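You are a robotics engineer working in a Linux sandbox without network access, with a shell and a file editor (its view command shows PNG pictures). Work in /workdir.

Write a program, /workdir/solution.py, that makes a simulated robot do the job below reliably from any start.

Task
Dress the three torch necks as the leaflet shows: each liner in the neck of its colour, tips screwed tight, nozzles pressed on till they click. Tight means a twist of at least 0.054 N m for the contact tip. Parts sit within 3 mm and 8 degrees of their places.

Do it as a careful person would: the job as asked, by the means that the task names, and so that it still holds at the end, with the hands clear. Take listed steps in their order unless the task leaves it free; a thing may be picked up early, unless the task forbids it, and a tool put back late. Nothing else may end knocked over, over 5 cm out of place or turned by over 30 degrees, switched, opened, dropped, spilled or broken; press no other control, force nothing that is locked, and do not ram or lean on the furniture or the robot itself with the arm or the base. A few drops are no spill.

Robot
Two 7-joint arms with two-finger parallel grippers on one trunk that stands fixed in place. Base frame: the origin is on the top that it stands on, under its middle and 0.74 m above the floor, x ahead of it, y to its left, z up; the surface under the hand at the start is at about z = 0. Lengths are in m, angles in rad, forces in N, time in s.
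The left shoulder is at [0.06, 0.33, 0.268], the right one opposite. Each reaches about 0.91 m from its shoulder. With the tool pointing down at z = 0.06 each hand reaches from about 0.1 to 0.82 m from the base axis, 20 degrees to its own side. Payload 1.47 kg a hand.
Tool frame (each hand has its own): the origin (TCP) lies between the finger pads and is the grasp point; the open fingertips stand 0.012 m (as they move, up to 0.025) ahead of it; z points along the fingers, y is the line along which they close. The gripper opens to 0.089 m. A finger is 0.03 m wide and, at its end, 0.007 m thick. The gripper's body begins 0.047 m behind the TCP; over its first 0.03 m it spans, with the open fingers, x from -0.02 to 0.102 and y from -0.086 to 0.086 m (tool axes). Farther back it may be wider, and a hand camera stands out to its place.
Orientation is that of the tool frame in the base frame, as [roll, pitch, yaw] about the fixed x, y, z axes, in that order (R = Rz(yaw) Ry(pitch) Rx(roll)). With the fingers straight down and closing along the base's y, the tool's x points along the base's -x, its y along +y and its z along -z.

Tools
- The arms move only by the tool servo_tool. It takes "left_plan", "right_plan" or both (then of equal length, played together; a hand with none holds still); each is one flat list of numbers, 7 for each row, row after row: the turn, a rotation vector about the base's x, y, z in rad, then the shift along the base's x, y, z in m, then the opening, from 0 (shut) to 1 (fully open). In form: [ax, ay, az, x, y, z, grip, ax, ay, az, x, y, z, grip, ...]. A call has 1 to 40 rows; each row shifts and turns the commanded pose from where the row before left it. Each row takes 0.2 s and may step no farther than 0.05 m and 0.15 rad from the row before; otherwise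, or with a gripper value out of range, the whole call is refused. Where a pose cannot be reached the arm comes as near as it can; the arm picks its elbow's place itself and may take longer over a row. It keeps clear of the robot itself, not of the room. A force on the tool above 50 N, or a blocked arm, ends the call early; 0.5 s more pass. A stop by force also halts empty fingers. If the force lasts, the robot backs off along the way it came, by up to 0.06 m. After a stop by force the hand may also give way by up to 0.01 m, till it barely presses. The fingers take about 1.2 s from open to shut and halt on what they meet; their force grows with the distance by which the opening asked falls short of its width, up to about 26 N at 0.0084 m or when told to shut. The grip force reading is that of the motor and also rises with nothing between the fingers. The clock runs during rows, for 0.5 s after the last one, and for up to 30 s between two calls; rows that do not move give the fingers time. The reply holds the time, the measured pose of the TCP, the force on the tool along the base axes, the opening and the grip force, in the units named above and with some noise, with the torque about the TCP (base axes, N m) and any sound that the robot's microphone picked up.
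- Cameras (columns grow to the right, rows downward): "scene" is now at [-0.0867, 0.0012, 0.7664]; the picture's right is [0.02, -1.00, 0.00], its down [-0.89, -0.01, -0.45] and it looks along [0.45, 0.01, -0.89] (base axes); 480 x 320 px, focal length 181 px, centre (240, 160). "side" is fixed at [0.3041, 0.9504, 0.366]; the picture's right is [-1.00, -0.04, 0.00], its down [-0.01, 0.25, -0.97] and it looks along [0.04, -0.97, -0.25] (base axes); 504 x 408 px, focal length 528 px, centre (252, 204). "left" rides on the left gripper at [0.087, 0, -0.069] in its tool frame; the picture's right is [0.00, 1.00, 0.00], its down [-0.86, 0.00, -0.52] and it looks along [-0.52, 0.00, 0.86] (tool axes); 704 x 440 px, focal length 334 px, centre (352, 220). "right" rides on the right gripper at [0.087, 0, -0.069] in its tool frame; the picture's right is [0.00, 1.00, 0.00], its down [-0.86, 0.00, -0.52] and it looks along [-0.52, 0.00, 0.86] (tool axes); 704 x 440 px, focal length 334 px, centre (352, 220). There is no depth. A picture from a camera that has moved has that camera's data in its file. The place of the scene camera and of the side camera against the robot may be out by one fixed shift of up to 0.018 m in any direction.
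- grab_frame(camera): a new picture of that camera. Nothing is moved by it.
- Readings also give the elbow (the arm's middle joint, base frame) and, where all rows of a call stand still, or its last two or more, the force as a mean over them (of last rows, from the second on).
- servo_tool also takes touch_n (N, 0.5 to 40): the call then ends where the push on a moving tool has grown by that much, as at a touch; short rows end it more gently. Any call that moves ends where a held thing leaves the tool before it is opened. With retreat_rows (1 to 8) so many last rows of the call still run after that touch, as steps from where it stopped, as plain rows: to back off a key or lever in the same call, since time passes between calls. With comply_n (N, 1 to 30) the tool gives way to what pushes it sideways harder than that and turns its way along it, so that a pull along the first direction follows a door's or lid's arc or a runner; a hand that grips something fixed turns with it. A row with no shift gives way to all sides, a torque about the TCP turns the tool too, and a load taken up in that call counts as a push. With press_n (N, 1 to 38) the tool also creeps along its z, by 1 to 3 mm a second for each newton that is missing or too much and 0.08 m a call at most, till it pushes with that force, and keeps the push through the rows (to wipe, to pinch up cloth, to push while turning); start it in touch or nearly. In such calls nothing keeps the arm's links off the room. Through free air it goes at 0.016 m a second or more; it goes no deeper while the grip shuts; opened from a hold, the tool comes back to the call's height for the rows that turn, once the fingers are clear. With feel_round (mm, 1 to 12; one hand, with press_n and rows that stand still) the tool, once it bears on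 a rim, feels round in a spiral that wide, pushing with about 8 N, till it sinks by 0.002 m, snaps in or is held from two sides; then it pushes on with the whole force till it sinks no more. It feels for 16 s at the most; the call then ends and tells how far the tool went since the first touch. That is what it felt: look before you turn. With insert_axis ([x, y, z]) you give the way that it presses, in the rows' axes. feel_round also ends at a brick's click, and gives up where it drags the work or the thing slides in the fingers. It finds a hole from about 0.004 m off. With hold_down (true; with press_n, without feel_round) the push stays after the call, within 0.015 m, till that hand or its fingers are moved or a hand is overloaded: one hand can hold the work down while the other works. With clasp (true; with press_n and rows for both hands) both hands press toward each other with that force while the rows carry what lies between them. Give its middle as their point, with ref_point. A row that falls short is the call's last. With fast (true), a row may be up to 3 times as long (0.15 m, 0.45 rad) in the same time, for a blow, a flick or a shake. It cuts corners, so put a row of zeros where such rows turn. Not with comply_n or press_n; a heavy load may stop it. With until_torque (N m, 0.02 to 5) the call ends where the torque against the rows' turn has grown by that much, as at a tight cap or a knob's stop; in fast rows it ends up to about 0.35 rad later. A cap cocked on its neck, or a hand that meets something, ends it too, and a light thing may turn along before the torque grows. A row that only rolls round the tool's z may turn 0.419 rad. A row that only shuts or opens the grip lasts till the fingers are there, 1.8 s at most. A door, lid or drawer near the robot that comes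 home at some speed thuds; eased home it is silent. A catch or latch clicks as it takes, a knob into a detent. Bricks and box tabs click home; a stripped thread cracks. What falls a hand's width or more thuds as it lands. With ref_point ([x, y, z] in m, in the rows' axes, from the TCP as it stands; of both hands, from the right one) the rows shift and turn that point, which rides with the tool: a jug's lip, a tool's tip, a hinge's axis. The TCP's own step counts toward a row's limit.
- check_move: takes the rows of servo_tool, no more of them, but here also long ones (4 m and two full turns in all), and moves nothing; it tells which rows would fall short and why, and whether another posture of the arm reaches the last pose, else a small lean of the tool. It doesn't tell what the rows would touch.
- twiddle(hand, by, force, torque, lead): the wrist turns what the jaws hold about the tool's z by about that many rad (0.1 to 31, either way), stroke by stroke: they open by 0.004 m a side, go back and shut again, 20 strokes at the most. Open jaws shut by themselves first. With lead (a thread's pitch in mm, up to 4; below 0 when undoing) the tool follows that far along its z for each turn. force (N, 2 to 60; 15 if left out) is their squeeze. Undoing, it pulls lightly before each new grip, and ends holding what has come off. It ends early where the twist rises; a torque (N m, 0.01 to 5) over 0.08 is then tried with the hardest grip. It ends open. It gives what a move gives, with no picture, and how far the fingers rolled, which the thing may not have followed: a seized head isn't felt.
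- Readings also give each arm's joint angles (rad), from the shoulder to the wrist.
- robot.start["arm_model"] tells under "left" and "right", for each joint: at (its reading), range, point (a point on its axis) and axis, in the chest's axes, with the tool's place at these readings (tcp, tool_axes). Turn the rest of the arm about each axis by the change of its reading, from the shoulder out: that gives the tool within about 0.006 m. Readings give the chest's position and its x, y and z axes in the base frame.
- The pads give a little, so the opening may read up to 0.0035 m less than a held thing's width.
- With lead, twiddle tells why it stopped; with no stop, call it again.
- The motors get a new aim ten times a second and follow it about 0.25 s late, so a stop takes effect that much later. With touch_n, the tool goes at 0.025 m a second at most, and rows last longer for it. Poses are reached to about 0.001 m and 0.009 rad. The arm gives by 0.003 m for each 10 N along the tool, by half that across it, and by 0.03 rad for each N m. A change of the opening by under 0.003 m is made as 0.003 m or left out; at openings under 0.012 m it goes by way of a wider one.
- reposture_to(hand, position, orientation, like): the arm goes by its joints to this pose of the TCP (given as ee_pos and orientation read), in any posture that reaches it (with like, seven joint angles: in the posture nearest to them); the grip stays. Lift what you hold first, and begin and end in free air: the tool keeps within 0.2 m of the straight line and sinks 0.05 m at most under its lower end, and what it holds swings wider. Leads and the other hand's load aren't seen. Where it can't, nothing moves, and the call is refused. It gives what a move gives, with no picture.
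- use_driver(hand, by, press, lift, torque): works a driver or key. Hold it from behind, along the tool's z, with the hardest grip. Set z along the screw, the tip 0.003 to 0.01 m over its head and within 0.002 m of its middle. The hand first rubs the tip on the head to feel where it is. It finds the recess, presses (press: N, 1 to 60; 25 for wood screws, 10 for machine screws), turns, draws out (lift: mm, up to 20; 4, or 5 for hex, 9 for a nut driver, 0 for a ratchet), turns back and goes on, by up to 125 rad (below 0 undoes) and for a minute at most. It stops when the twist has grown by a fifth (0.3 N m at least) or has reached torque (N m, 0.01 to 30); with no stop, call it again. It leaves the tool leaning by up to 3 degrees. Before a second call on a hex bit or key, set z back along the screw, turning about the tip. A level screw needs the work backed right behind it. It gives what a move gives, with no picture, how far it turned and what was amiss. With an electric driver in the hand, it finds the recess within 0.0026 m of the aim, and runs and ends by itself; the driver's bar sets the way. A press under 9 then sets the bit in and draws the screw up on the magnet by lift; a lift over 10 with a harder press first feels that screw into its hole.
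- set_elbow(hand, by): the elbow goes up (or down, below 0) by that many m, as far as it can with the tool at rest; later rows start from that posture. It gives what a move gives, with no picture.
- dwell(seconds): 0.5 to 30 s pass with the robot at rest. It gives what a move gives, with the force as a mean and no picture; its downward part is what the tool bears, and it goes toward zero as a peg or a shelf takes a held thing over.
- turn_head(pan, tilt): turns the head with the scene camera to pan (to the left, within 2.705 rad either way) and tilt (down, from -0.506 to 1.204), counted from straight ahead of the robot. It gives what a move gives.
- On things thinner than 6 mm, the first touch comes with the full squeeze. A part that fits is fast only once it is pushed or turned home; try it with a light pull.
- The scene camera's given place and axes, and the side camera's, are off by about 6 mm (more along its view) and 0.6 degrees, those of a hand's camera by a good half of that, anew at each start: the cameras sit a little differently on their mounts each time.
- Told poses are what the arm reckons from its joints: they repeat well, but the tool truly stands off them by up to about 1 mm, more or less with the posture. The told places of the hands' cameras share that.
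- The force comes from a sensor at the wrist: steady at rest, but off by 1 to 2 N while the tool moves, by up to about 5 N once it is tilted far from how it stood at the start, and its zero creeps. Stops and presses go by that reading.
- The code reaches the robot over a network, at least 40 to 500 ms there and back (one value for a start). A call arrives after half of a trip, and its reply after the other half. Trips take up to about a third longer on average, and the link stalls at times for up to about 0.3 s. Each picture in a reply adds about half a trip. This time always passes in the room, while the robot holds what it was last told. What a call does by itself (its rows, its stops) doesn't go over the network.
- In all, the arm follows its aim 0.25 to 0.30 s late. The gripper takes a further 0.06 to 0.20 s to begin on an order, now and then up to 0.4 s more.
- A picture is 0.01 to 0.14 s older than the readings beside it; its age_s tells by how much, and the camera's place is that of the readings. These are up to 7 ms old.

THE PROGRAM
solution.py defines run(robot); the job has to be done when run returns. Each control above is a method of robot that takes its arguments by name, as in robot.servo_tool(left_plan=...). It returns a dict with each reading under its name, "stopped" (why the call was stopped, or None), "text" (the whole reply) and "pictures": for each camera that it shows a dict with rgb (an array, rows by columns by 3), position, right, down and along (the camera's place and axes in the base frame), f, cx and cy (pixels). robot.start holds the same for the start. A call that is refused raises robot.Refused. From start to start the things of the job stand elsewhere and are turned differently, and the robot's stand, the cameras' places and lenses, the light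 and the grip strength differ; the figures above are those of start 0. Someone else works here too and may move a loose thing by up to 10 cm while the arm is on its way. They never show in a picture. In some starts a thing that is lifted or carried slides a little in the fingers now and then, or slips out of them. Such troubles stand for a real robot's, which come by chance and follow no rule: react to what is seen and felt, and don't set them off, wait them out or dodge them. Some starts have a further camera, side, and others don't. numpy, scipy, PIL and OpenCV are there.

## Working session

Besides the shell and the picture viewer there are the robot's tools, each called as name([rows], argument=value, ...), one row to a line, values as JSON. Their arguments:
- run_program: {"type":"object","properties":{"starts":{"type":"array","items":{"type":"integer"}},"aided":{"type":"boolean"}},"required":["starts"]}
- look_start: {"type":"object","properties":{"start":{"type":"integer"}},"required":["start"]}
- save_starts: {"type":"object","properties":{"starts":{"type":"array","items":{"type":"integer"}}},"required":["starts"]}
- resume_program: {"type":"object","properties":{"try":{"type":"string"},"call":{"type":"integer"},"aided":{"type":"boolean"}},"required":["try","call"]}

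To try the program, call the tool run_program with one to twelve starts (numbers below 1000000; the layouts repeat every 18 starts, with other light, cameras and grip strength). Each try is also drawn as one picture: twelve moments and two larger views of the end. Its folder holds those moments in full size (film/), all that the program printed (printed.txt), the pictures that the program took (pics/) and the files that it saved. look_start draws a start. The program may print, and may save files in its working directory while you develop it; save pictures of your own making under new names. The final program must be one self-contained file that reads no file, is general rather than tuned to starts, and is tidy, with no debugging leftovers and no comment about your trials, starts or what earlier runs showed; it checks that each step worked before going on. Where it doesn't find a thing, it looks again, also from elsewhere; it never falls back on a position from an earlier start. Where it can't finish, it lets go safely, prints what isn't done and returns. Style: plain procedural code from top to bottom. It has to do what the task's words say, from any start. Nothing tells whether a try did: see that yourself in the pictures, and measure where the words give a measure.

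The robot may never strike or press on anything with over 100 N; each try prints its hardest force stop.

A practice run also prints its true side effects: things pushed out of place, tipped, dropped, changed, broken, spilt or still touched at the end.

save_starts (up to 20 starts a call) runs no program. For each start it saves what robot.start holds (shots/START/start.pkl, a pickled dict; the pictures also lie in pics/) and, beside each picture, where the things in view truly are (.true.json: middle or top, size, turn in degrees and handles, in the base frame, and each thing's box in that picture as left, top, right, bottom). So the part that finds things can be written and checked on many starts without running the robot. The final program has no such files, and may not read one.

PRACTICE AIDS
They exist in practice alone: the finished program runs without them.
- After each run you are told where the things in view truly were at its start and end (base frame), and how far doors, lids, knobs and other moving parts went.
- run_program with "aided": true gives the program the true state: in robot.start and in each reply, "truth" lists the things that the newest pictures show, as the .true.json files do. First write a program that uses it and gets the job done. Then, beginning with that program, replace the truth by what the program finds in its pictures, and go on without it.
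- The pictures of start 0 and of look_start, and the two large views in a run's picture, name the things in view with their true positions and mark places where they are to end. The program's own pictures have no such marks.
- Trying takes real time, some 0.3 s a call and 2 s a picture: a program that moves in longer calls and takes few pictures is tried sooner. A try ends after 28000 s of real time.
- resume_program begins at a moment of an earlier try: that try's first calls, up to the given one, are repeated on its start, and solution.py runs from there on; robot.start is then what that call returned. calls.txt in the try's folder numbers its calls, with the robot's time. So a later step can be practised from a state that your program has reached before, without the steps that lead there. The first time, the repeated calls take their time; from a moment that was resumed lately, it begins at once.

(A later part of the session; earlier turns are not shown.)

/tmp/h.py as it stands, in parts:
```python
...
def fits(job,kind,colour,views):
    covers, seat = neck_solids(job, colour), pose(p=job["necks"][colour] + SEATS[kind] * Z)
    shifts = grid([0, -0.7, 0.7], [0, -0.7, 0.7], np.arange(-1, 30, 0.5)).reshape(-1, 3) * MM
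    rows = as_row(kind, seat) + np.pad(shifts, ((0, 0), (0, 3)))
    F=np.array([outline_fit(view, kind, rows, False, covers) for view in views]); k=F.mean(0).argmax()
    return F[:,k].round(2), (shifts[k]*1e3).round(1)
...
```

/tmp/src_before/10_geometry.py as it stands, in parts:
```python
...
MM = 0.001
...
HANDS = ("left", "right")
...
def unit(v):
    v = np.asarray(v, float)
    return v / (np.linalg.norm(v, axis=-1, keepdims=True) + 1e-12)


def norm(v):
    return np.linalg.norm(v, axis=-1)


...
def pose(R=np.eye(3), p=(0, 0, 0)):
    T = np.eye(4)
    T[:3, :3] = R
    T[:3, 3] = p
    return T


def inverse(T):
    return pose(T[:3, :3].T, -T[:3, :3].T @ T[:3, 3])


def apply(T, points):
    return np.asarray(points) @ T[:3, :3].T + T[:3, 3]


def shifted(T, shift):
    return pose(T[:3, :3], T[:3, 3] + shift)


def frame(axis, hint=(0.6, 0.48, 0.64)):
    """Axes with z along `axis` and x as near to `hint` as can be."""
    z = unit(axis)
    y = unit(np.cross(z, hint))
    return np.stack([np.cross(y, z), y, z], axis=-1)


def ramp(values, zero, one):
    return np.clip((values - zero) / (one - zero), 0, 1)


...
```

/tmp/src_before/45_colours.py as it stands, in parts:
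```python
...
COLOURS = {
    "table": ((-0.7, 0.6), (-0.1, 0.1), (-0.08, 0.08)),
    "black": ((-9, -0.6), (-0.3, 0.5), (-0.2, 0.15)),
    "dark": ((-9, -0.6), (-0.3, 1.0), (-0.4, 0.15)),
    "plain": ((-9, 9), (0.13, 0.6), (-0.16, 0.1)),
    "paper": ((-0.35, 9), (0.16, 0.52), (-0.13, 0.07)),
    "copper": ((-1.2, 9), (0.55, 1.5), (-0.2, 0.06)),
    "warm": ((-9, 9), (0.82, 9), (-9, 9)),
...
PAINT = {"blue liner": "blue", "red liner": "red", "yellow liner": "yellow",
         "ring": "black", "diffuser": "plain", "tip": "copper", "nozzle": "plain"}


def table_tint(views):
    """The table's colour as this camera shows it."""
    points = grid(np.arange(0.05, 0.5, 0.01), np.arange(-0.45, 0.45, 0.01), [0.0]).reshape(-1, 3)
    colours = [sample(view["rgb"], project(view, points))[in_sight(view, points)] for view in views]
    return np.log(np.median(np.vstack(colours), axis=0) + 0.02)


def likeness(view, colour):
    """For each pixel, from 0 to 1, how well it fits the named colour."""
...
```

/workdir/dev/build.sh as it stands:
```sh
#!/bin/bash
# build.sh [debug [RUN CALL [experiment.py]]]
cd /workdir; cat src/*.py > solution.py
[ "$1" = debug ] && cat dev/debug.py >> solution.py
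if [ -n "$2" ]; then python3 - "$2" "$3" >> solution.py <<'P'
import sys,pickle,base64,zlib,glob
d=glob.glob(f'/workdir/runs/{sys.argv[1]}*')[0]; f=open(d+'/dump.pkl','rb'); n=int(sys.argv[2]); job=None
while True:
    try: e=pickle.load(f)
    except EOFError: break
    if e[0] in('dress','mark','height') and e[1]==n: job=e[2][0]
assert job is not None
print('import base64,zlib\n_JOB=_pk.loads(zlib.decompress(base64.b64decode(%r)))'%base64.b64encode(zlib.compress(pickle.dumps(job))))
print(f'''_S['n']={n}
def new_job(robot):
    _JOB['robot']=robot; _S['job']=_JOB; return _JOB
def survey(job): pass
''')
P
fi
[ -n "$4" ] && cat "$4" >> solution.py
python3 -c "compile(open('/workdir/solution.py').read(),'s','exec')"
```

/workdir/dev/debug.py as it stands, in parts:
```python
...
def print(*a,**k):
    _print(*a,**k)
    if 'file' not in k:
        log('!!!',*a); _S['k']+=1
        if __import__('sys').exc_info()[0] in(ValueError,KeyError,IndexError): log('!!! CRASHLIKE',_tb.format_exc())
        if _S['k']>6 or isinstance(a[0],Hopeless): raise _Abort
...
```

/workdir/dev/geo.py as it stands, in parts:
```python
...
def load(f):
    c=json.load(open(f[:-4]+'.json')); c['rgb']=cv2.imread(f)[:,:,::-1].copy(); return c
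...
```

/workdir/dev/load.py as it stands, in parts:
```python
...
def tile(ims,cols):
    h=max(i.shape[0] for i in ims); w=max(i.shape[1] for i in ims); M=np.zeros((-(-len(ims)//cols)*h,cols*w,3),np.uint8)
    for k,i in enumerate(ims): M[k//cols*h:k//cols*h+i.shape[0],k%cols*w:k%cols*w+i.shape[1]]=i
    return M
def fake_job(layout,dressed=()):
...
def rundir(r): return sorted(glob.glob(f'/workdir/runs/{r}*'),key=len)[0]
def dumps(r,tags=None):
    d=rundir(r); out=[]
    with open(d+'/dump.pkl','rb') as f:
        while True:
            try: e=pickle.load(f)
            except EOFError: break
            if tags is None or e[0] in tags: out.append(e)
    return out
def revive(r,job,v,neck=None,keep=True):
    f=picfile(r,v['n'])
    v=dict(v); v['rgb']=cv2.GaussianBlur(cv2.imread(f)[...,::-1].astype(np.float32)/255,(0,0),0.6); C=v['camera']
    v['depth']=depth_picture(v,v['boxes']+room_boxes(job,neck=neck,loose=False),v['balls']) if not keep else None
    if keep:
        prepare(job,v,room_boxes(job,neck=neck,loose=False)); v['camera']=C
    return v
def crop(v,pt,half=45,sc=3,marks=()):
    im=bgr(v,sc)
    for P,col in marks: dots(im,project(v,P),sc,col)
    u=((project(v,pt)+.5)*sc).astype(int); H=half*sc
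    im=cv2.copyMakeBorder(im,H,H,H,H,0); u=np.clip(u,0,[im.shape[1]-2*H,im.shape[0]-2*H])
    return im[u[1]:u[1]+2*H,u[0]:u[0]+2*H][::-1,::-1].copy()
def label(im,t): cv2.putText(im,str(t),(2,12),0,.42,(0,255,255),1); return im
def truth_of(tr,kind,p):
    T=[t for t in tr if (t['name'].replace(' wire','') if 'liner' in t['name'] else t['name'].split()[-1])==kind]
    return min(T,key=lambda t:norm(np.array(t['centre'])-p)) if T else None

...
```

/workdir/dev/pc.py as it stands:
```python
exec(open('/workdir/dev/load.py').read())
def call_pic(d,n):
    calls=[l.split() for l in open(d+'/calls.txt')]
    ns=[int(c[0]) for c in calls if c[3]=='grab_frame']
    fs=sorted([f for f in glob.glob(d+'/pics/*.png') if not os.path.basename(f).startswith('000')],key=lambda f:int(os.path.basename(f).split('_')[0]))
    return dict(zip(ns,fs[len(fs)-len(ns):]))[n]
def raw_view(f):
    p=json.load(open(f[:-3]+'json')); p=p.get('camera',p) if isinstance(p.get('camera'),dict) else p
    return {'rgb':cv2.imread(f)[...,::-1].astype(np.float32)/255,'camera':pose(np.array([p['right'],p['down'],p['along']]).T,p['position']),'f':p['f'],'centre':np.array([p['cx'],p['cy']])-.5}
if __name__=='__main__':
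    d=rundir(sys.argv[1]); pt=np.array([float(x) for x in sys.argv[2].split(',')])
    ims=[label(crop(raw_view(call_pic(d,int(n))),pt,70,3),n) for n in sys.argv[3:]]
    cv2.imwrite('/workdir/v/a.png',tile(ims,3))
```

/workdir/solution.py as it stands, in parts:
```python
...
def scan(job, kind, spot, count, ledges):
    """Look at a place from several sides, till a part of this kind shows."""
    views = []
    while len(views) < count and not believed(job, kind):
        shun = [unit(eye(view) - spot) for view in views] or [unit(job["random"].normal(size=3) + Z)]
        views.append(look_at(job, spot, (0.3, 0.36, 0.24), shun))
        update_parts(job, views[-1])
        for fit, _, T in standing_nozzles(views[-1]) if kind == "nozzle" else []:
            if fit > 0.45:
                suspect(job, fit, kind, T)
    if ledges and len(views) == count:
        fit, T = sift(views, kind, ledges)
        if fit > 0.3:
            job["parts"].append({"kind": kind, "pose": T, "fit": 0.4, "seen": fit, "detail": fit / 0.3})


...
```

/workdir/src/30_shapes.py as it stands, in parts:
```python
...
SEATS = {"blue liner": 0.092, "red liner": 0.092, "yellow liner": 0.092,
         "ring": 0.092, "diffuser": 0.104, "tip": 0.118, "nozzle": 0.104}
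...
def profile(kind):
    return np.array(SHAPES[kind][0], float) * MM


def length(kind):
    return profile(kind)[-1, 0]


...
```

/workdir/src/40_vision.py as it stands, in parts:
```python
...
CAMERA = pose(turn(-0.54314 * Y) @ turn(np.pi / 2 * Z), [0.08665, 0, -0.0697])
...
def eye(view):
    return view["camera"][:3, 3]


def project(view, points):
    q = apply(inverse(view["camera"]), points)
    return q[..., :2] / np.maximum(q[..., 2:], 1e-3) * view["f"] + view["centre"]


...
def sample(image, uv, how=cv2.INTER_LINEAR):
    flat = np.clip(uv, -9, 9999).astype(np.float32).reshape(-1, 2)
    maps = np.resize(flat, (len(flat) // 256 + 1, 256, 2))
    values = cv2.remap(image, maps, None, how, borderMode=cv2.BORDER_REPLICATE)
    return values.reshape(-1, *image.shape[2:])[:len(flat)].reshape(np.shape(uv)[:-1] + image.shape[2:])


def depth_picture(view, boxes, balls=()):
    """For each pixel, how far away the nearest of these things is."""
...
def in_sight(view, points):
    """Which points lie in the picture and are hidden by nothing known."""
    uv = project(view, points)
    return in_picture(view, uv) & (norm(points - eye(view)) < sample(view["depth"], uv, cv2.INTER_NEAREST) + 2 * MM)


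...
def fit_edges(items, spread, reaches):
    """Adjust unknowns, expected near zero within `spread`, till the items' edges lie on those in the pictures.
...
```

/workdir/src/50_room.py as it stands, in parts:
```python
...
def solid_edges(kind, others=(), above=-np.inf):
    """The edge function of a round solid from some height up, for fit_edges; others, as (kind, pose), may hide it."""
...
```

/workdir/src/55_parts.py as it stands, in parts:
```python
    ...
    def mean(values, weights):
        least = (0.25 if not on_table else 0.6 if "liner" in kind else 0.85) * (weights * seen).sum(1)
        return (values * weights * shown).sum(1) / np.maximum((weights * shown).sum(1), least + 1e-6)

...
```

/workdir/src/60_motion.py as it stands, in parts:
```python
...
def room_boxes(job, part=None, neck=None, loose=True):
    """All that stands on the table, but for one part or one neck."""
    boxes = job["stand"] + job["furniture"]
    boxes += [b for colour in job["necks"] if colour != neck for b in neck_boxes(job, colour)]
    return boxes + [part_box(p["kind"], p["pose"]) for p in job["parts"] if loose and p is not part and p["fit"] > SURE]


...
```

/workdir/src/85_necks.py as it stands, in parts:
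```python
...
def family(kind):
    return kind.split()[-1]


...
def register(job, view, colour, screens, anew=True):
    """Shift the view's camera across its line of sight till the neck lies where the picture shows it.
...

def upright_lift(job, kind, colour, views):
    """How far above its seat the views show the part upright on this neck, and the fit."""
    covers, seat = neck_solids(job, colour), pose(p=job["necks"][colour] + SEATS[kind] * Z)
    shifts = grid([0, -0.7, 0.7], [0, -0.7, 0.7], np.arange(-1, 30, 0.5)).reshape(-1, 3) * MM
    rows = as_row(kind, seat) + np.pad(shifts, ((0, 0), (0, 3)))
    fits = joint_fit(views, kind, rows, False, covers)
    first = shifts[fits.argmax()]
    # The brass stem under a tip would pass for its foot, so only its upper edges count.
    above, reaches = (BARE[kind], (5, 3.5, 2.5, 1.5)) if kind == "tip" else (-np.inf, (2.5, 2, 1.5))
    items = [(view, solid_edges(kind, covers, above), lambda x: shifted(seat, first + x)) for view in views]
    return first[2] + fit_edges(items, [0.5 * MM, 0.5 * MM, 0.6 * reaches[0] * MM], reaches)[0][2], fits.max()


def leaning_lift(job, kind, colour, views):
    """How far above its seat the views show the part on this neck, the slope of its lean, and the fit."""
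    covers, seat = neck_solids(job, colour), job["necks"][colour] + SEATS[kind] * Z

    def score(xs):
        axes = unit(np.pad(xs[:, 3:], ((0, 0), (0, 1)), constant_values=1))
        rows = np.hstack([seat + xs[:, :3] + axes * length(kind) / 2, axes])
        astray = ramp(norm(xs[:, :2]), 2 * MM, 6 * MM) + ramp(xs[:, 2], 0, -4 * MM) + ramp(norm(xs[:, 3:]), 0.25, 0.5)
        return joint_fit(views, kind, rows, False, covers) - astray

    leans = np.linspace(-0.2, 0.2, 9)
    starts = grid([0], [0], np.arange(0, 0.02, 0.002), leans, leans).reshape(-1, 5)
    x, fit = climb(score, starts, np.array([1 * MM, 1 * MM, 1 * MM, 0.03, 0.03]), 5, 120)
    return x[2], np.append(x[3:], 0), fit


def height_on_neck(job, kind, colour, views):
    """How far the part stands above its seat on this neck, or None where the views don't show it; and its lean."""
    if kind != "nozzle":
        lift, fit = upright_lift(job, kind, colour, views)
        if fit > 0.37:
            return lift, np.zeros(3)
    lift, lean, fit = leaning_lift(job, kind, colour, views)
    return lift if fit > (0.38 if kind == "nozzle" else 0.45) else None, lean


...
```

```bash
cd /workdir && python3 - <<'E'
import re
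p='src/85_necks.py'; s=open(p).read()
s=s.replace('''def upright_lift(job, kind, colour, views):''','''def off_colour(views, kind, T):
    """The share of the part's near side that lacks its colour in the views, as where the bare neck shows instead."""
    heights = np.linspace(0.76 if "liner" in kind else 0.45, 0.9, 9) * length(kind)
    radii, values = np.interp(heights, *profile(kind).T), []
    for view in views:
        points = apply(T, np.outer(heights, Z) + np.outer(radii, unit(apply(inverse(T), eye(view)) * [1, 1, 0])))
        values += list(sample(likeness(view, SIDES[kind]), project(view, points))[in_sight(view, points)])
    return 1 - sum(values) / max(len(values), 4)


def upright_lift(job, kind, colour, views):''')
s=s.replace('''    return first[2] + fit_edges(items, [0.5 * MM, 0.5 * MM, 0.6 * reaches[0] * MM], reaches)[0][2], fits.max()
''','''    lift = first[2] + fit_edges(items, [0.5 * MM, 0.5 * MM, 0.6 * reaches[0] * MM], reaches)[0][2]
    return lift, fits.max() - 0.25 * off_colour(views, kind, shifted(seat, lift * Z))
''')
s=s.replace('''    return x[2], np.append(x[3:], 0), fit
''','''    lean = np.append(x[3:], 0)
    return x[2], lean, fit - 0.25 * off_colour(views, kind, pose(frame(Z + lean), seat + x[:3]))
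''')
open(p,'w').write(s)
p='src/45_colours.py'; s=open(p).read()
s=s.replace('''    "copper": (''','''    "chrome": ((-9, 9), (-0.3, 0.55), (-0.18, 0.18)),
    "copper": (''')
s=s.replace('''"tip": "copper", "nozzle": "plain"}
''','''"tip": "copper", "nozzle": "plain"}
SIDES = dict(PAINT, diffuser="paper", nozzle="chrome")
''')
open(p,'w').write(s)
E
grep -n "def frame" -A10 src/10_geometry.py
cat > dev/pr3.py <<'E'
exec(open('/workdir/dev/load.py').read())
R=pickle.load(open('/tmp/p1.pkl','rb'))+pickle.load(open('/tmp/p2.pkl','rb'))
def lik(t,c):
    o=1
    for i,((lo,hi),soft) in enumerate(zip(COLOURS[c],(.12,.05,.03))): o=o*ramp(t[:,i],lo-soft,lo+soft)*ramp(t[:,i],hi+soft,hi-soft)
    return o
q=[0,1,5,50,95,99,100]
for r in R: r['off']=1-np.concatenate([lik(t,SIDES[r['kind']])[s] for s,t,e in r['pts']]).mean()
for k in('liner','ring','diffuser','tip','nozzle'):
  for pres in(True,False):
    S=[r for r in R if family(r['kind'])==k and r['present']==pres]
    print(k,pres,len(S),'off',np.percentile([r['off'] for r in S],q).round(2))
    for r in S:
        if (r['off']>.3)==pres or r['ok']!=pres: print('     ',r['run'],r['n'],r['real'],r['colour'],'fit %.2f %.2f off %.2f lift %.1f'%(r['fit'],r['f2'],r['off'],r['lift']*1000),r['lean'].round(2))
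E
python3 dev/pr3.py
cat > dev/pr4.py <<'E'
import sys; sys.argv=sys.argv[:1]; __name__='x'
exec(open('/workdir/dev/pc.py').read())
d=rundir('043_start139'); job=fake_job(13); job['dressed']={c:[c+' liner','ring'] for c in job['necks']}; job['mounts']={h:CAMERA for h in HANDS}
job['plate']=job['block']=None
for n in [(331,332),(362,363),(300,301)]:
    colour={331:'red',362:'yellow',300:'blue'}[n[0]]; V=[]
    for k,h in zip(n,HANDS):
        v=raw_view(call_pic(d,k)); v['rgb']=cv2.GaussianBlur(v['rgb'],(0,0),.6); v['hand']=h
        v['depth']=depth_picture(v,room_boxes(job,neck=colour,loose=False))
        w=raw_view(call_pic(d,{'left':11,'right':26}[h])); w['depth']=depth_picture(w,job['stand']); v['tint']=table_tint([w])
        for _ in range(3): register(job,v,colour,[('diffuser',pose(p=job['necks'][colour]+(.104+k)*Z)) for k in(0,.01,.02)])
        V.append(v)
    print(n,upright_lift(job,'diffuser',colour,V),leaning_lift(job,'diffuser',colour,V),off_colour(V,'diffuser',pose(p=job['necks'][colour]+.104*Z)),height_on_neck(job,'diffuser',colour,V))
E
OMP_NUM_THREADS=1 python3 dev/pr4.py
```

```text
60:def frame(axis, hint=(0.6, 0.48, 0.64)):
61-    """Axes with z along `axis` and x as near to `hint` as can be."""
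62-    z = unit(axis)
63-    y = unit(np.cross(z, hint))
64-    return np.stack([np.cross(y, z), y, z], axis=-1)
65-
66-
67-def ramp(values, zero, one):
68-    return np.clip((values - zero) / (one - zero), 0, 1)
69-
70-
liner True 68 off [0.   0.   0.   0.   0.   0.01 0.04]
liner False 3 off [0.98 0.98 0.98 1.   1.   1.   1.  ]
ring True 67 off [0.  0.  0.  0.  0.  0.2 0.5]
      038_start104 217 True yellow fit 0.72 0.74 off 0.50 lift 0.8 [0. 0. 0.]
ring False 69 off [1. 1. 1. 1. 1. 1. 1.]
diffuser True 68 off [0.   0.   0.   0.04 0.21 0.94 1.  ]
      038_start104 287 True red fit 0.55 0.56 off 0.50 lift -1.0 [0. 0. 0.]
      037_start5 496 True red fit 0.11 0.17 off 1.00 lift 0.4 [0.18 0.12 0.  ]
      037_start5 508 True red fit 0.13 0.26 off 0.91 lift -0.0 [-0.05 -0.18  0.  ]
diffuser False 67 off [1. 1. 1. 1. 1. 1. 1.]
      038_start104 217 False yellow fit 0.39 0.45 off 1.00 lift 0.3 [0. 0. 0.]
tip True 134 off [0. 0. 0. 0. 0. 0. 0.]
tip False 68 off [0.76 0.77 0.84 0.94 1.   1.   1.  ]
nozzle True 131 off [0.   0.   0.   0.   0.11 0.14 0.15]
nozzle False 70 off [0.   0.   0.64 0.86 0.99 1.   1.  ]
      038_start108 720 True yellow fit 0.00 0.52 off 0.00 lift 5.3 [-0.03  0.01  0.  ]
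      035_start82 651 True red fit 0.00 0.51 off 0.00 lift 5.7 [-0.1  -0.03  0.  ]
(331, 332) (np.float64(0.00021770423916059203), np.float64(0.004458300001219995)) (np.float64(3.3161512443281646e-05), array([-0.08767132,  0.07260178,  0.        ]), np.float64(0.10796349578248132)) 1.0 (None, array([-0.08767132,  0.07260178,  0.        ]))
(362, 363) (np.float64(-0.00014385870801967839), np.float64(0.6140887415205608)) (np.float64(7.534273740738152e-06), array([ 0.01247303, -0.05841661,  0.        ]), np.float64(0.6116180929753103)) 0.08680558 (np.float64(-0.00014385870801967839), array([0., 0., 0.]))
(300, 301) (np.float64(0.0003686593459276603), np.float64(0.6313032657579277)) (np.float64(0.00010356763302506672), array([ 0.00663342, -0.01139478,  0.        ]), np.float64(0.6443074961138381)) 0.0 (np.float64(0.0003686593459276603), array([0., 0., 0.]))
```

```bash
cd /workdir && cat > dev/pr5.py <<'E'
exec(open('/workdir/dev/load.py').read())
ims=[]
for r,ns in(('038_start104',(217,287)),('037_start5',(496,))):
  for tag,n,(job,kind,colour,views),tr in dumps(r,['height']):
    if n in ns:
        for v in views:
            v=revive(r,job,v,neck=colour); T=pose(p=job['necks'][colour]+SEATS[kind]*Z)
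            marks=[(apply(U,solid_edges(k,[])(v,U)[0]),c) for (k,U),c in [((kind,T),(0,255,0)),(('collar',pose(p=job['necks'][colour])),(255,0,255))]]
            ims.append(label(crop(v,job['necks'][colour]+.11*Z,60,3,marks),f"{r} {n} {v['n']} {v['hand']} {kind}"))
cv2.imwrite('/workdir/v/a.png',tile(ims,3))
E
python3 dev/pr5.py; grep -n -B12 -A3 "^  217 " runs/038_start104/log.txt | cut -c1-260
```

```text
283-   gauge fit 0.55 in tool [-9.   0.  28.5] [ 0.415 -0.    -0.91 ] moved [ 1.9  0.  -0.7] foot [ 286.5 -133.6  163.3] [-0.013 -0.001  1.   ] bias {'l': array([-1.3,  1.8, -1.2]), 'r': array([-0.3,  0.6, -0.2])} | truth d=[ 0.6 -0.4 -1.3] tilt 0 yaw 140.0 z 
284-  208 servo r 332.7 [ 291.9 -135.4  176.9] F [-0.2, 0.3, 0.2] Tz 0.01 w 0.0229 {'touch_n': 5} e [-0.1  0.5  0.1] [-1. -3.  0.]  
285-  209 pic left
286-  210 pic right
287-   gauge fit 0.60 in tool [-8.9  0.  28.4] [ 0.414 -0.    -0.91 ] moved [ 0.1 -0.  -0.1] foot [ 287.2 -135.   147.1] [-0.003  0.001  1.   ] bias {'l': array([-1.1,  1.3, -0.8]), 'r': array([-1.2, -0.3, -0.3])} | truth d=[ 0.8  0.  -1.1] tilt 1 yaw 140.0 z 
288-  212 servo r 334.5 [ 293.  -134.5  176.9] F [-0.2, 0.4, 0.3] Tz 0.02 w 0.0229 {'touch_n': 5} e [0.  0.5 0.1] [-1. -3.  0.]  
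289-  213 servo r 341.0 [ 293.4 -134.8  133.5] F [0.1, -2.3, 0.6] Tz 0.02 w 0.0229 {'touch_n': 3} e [ 0.4  0.2 -0.3] [-3. -2. -1.]  
290-   lowered to [ 288.7 -134.5  103.7] | truth d=[1.3 0.5 5.3] tilt 0 yaw 140.0 z [0.103, 0.115]
291-  214 servo r 342.1 [ 293.4 -134.8  133.4] F [-0.2, 0.5, 0.3] Tz 0.03 w 0.0348  e [ 0.4  0.2 -0.4] [-3. -2. -1.]  
292-finish right ring yellow
293-  215 servo r 343.4 [ 292.7 -134.7  164.2] F [-0.3, 0.4, 0.1] Tz 0.02 w 0.0348  e [-0.3  0.3 -0.2] [-2. -4. -1.]  
294-  216 pic left
295:  217 pic right
296-   lift 0.8 | truth d=[ 1.8 -0.4  0. ] tilt 0 yaw 136.0 z [0.092, 0.104]
297-===== diffuser blue after call 217 cpu 54 wall 390
298-pick diffuser
```

View /workdir/v/a.png

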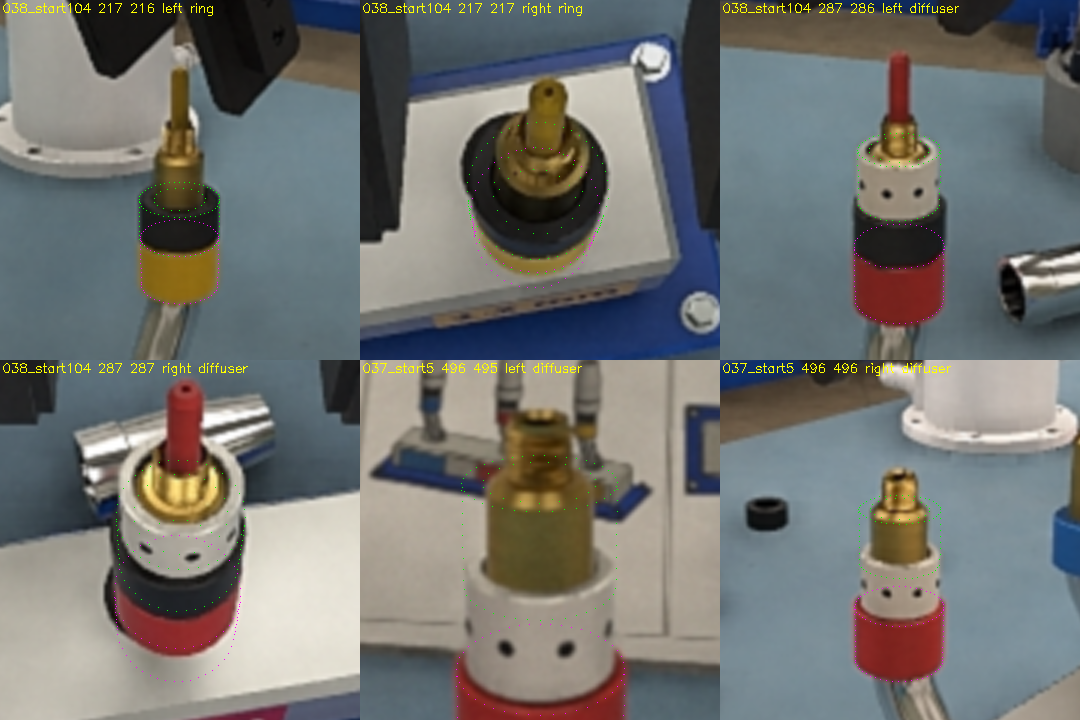

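```bash
cd /workdir && cat > dev/pr6.py <<'E'
exec(open('/workdir/dev/load.py').read())
R=[]
for r in sys.argv[2:]:
  r=os.path.basename(r); bias=None
  for tag,n,things,tr in dumps(r,['height','gauge','dress']):
    if tag=='dress': bias=None; continue
    if tag=='gauge': bias=dict(things[0]['bias']); continue
    job,kind,colour,views=things
    if kind not in('ring','diffuser') or not bias or len(bias)<2: continue
    t=truth_of(tr,kind,job['necks'][colour]+.11*Z)
    if t is None or norm(np.array(t['centre'][:2])-job['necks'][colour][:2])>.004: continue
    views=[revive(r,job,v,neck=colour) for v in views]; true=t['foot_top_z'][0]-SEATS[kind]
    a=upright_lift(job,kind,colour,views); d=[norm(job['bias'][h]-bias[h]) for h in HANDS]
    job['bias']=dict(bias); screens=[(kind,pose(p=job['necks'][colour]+(SEATS[kind]+k)*Z)) for k in(0,.01,.02)]
    for v in views:
        v['camera']=v['tool']@job['mounts'][v['hand']]; register(job,v,colour,screens,False)
    b=upright_lift(job,kind,colour,views)
    R.append([kind=='ring',(a[0]-true)*1e3,a[1],(b[0]-true)*1e3,b[1],max(d)*1e3])
np.save(sys.argv[1],np.array(R))
E
export OMP_NUM_THREADS=1; python3 dev/pr6.py /tmp/a.npy runs/038_* & python3 dev/pr6.py /tmp/b.npy runs/035_* ; wait; python3 -c "
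import numpy as np; np.set_printoptions(suppress=True,linewidth=200)
R=np.vstack([np.load('/tmp/a.npy'),np.load('/tmp/b.npy')])
for k in(1,0):
    print('ring' if k else 'diffuser',(R[:,0]==k).sum(),'lift err anew, fit anew, lift err kept, fit kept, bias change'); print(np.percentile(R[R[:,0]==k][:,1:],[0,5,50,95,100],axis=0).round(2))
"
```

```text
ring 66 lift err anew, fit anew, lift err kept, fit kept, bias change
[[-0.64  0.6  -0.21  0.59  0.16]
 [-0.48  0.64 -0.02  0.68  0.24]
 [ 0.39  0.73  0.59  0.72  0.43]
 [ 1.16  0.76  1.43  0.76  1.28]
 [ 1.5   0.78  1.86  0.77  2.18]]
diffuser 66 lift err anew, fit anew, lift err kept, fit kept, bias change
[[-1.91  0.43 -1.33  0.45  0.15]
 [-1.31  0.54 -0.38  0.56  0.42]
 [-0.74  0.67  0.28  0.69  1.08]
 [ 0.41  0.73  0.88  0.73  1.56]
 [ 1.36  0.79  1.46  0.8   2.08]]
```

```bash
cd /workdir && cp runs/043_start139/solution.py dev/solution_043.py && python3 - <<'E'
p='src/85_necks.py'; s=open(p).read()
s=s.replace("- 0.25 * off_colour","- 0.3 * off_colour")
s=s.replace("        if fit > 0.37:\n            return lift, np.zeros(3)","        if fit > 0.3:\n            return lift, np.zeros(3)")
s=s.replace('fit > (0.38 if kind == "nozzle" else 0.45)','fit > (0.33 if kind == "nozzle" else 0.42)')
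open(p,'w').write(s)
E
dev/build.sh && python3 dev/unused.py | grep -v ":[ab]$"; awk 'length>120' solution.py; diff dev/solution_043.py solution.py; OMP_NUM_THREADS=1 python3 dev/pr4.py | cut -c1-300; OMP_NUM_THREADS=1 python3 dev/proof.py 043
```

```text
unused global run
555a556
>     "chrome": ((-9, 9), (-0.3, 0.55), (-0.18, 0.18)),
564a566
> SIDES = dict(PAINT, diffuser="paper", nozzle="chrome")
2095a2098,2107
> def off_colour(views, kind, T):
>     """The share of the part's near side that lacks its colour in the views, as where the bare neck shows instead."""
>     heights = np.linspace(0.76 if "liner" in kind else 0.45, 0.9, 9) * length(kind)
>     radii, values = np.interp(heights, *profile(kind).T), []
>     for view in views:
>         points = apply(T, np.outer(heights, Z) + np.outer(radii, unit(apply(inverse(T), eye(view)) * [1, 1, 0])))
>         values += list(sample(likeness(view, SIDES[kind]), project(view, points))[in_sight(view, points)])
>     return 1 - sum(values) / max(len(values), 4)
> 
> 
2106c2118,2119
<     return first[2] + fit_edges(items, [0.5 * MM, 0.5 * MM, 0.6 * reaches[0] * MM], reaches)[0][2], fits.max()
---
>     lift = first[2] + fit_edges(items, [0.5 * MM, 0.5 * MM, 0.6 * reaches[0] * MM], reaches)[0][2]
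>     return lift, fits.max() - 0.3 * off_colour(views, kind, shifted(seat, lift * Z))
2122c2135,2136
<     return x[2], np.append(x[3:], 0), fit
---
>     lean = np.append(x[3:], 0)
>     return x[2], lean, fit - 0.3 * off_colour(views, kind, pose(frame(Z + lean), seat + x[:3]))
2129c2143
<         if fit > 0.37:
---
>         if fit > 0.3:
2132c2146
<     return lift if fit > (0.38 if kind == "nozzle" else 0.45) else None, lean
---
>     return lift if fit > (0.33 if kind == "nozzle" else 0.42) else None, lean
(331, 332) (np.float64(0.00021770423916059203), np.float64(-0.04554171191970896)) (np.float64(3.3161512443281646e-05), array([-0.08767132,  0.07260178,  0.        ]), np.float64(0.05796348386155237)) 1.0 (None, array([-0.08767132,  0.07260178,  0.        ]))
(362, 363) (np.float64(-0.00014385870801967839), np.float64(0.6092276306991945)) (np.float64(7.534273740738152e-06), array([ 0.01247303, -0.05841661,  0.        ]), np.float64(0.607881950906209)) 0.08680558 (np.float64(-0.00014385870801967839), array([0., 0., 0.]))
(300, 301) (np.float64(0.0003686593459276603), np.float64(0.6312251479046643)) (np.float64(0.00010356763302506672), array([ 0.00663342, -0.01139478,  0.        ]), np.float64(0.6443074961138381)) 0.0 (np.float64(0.0003686593459276603), array([0., 0., 0.]))
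```

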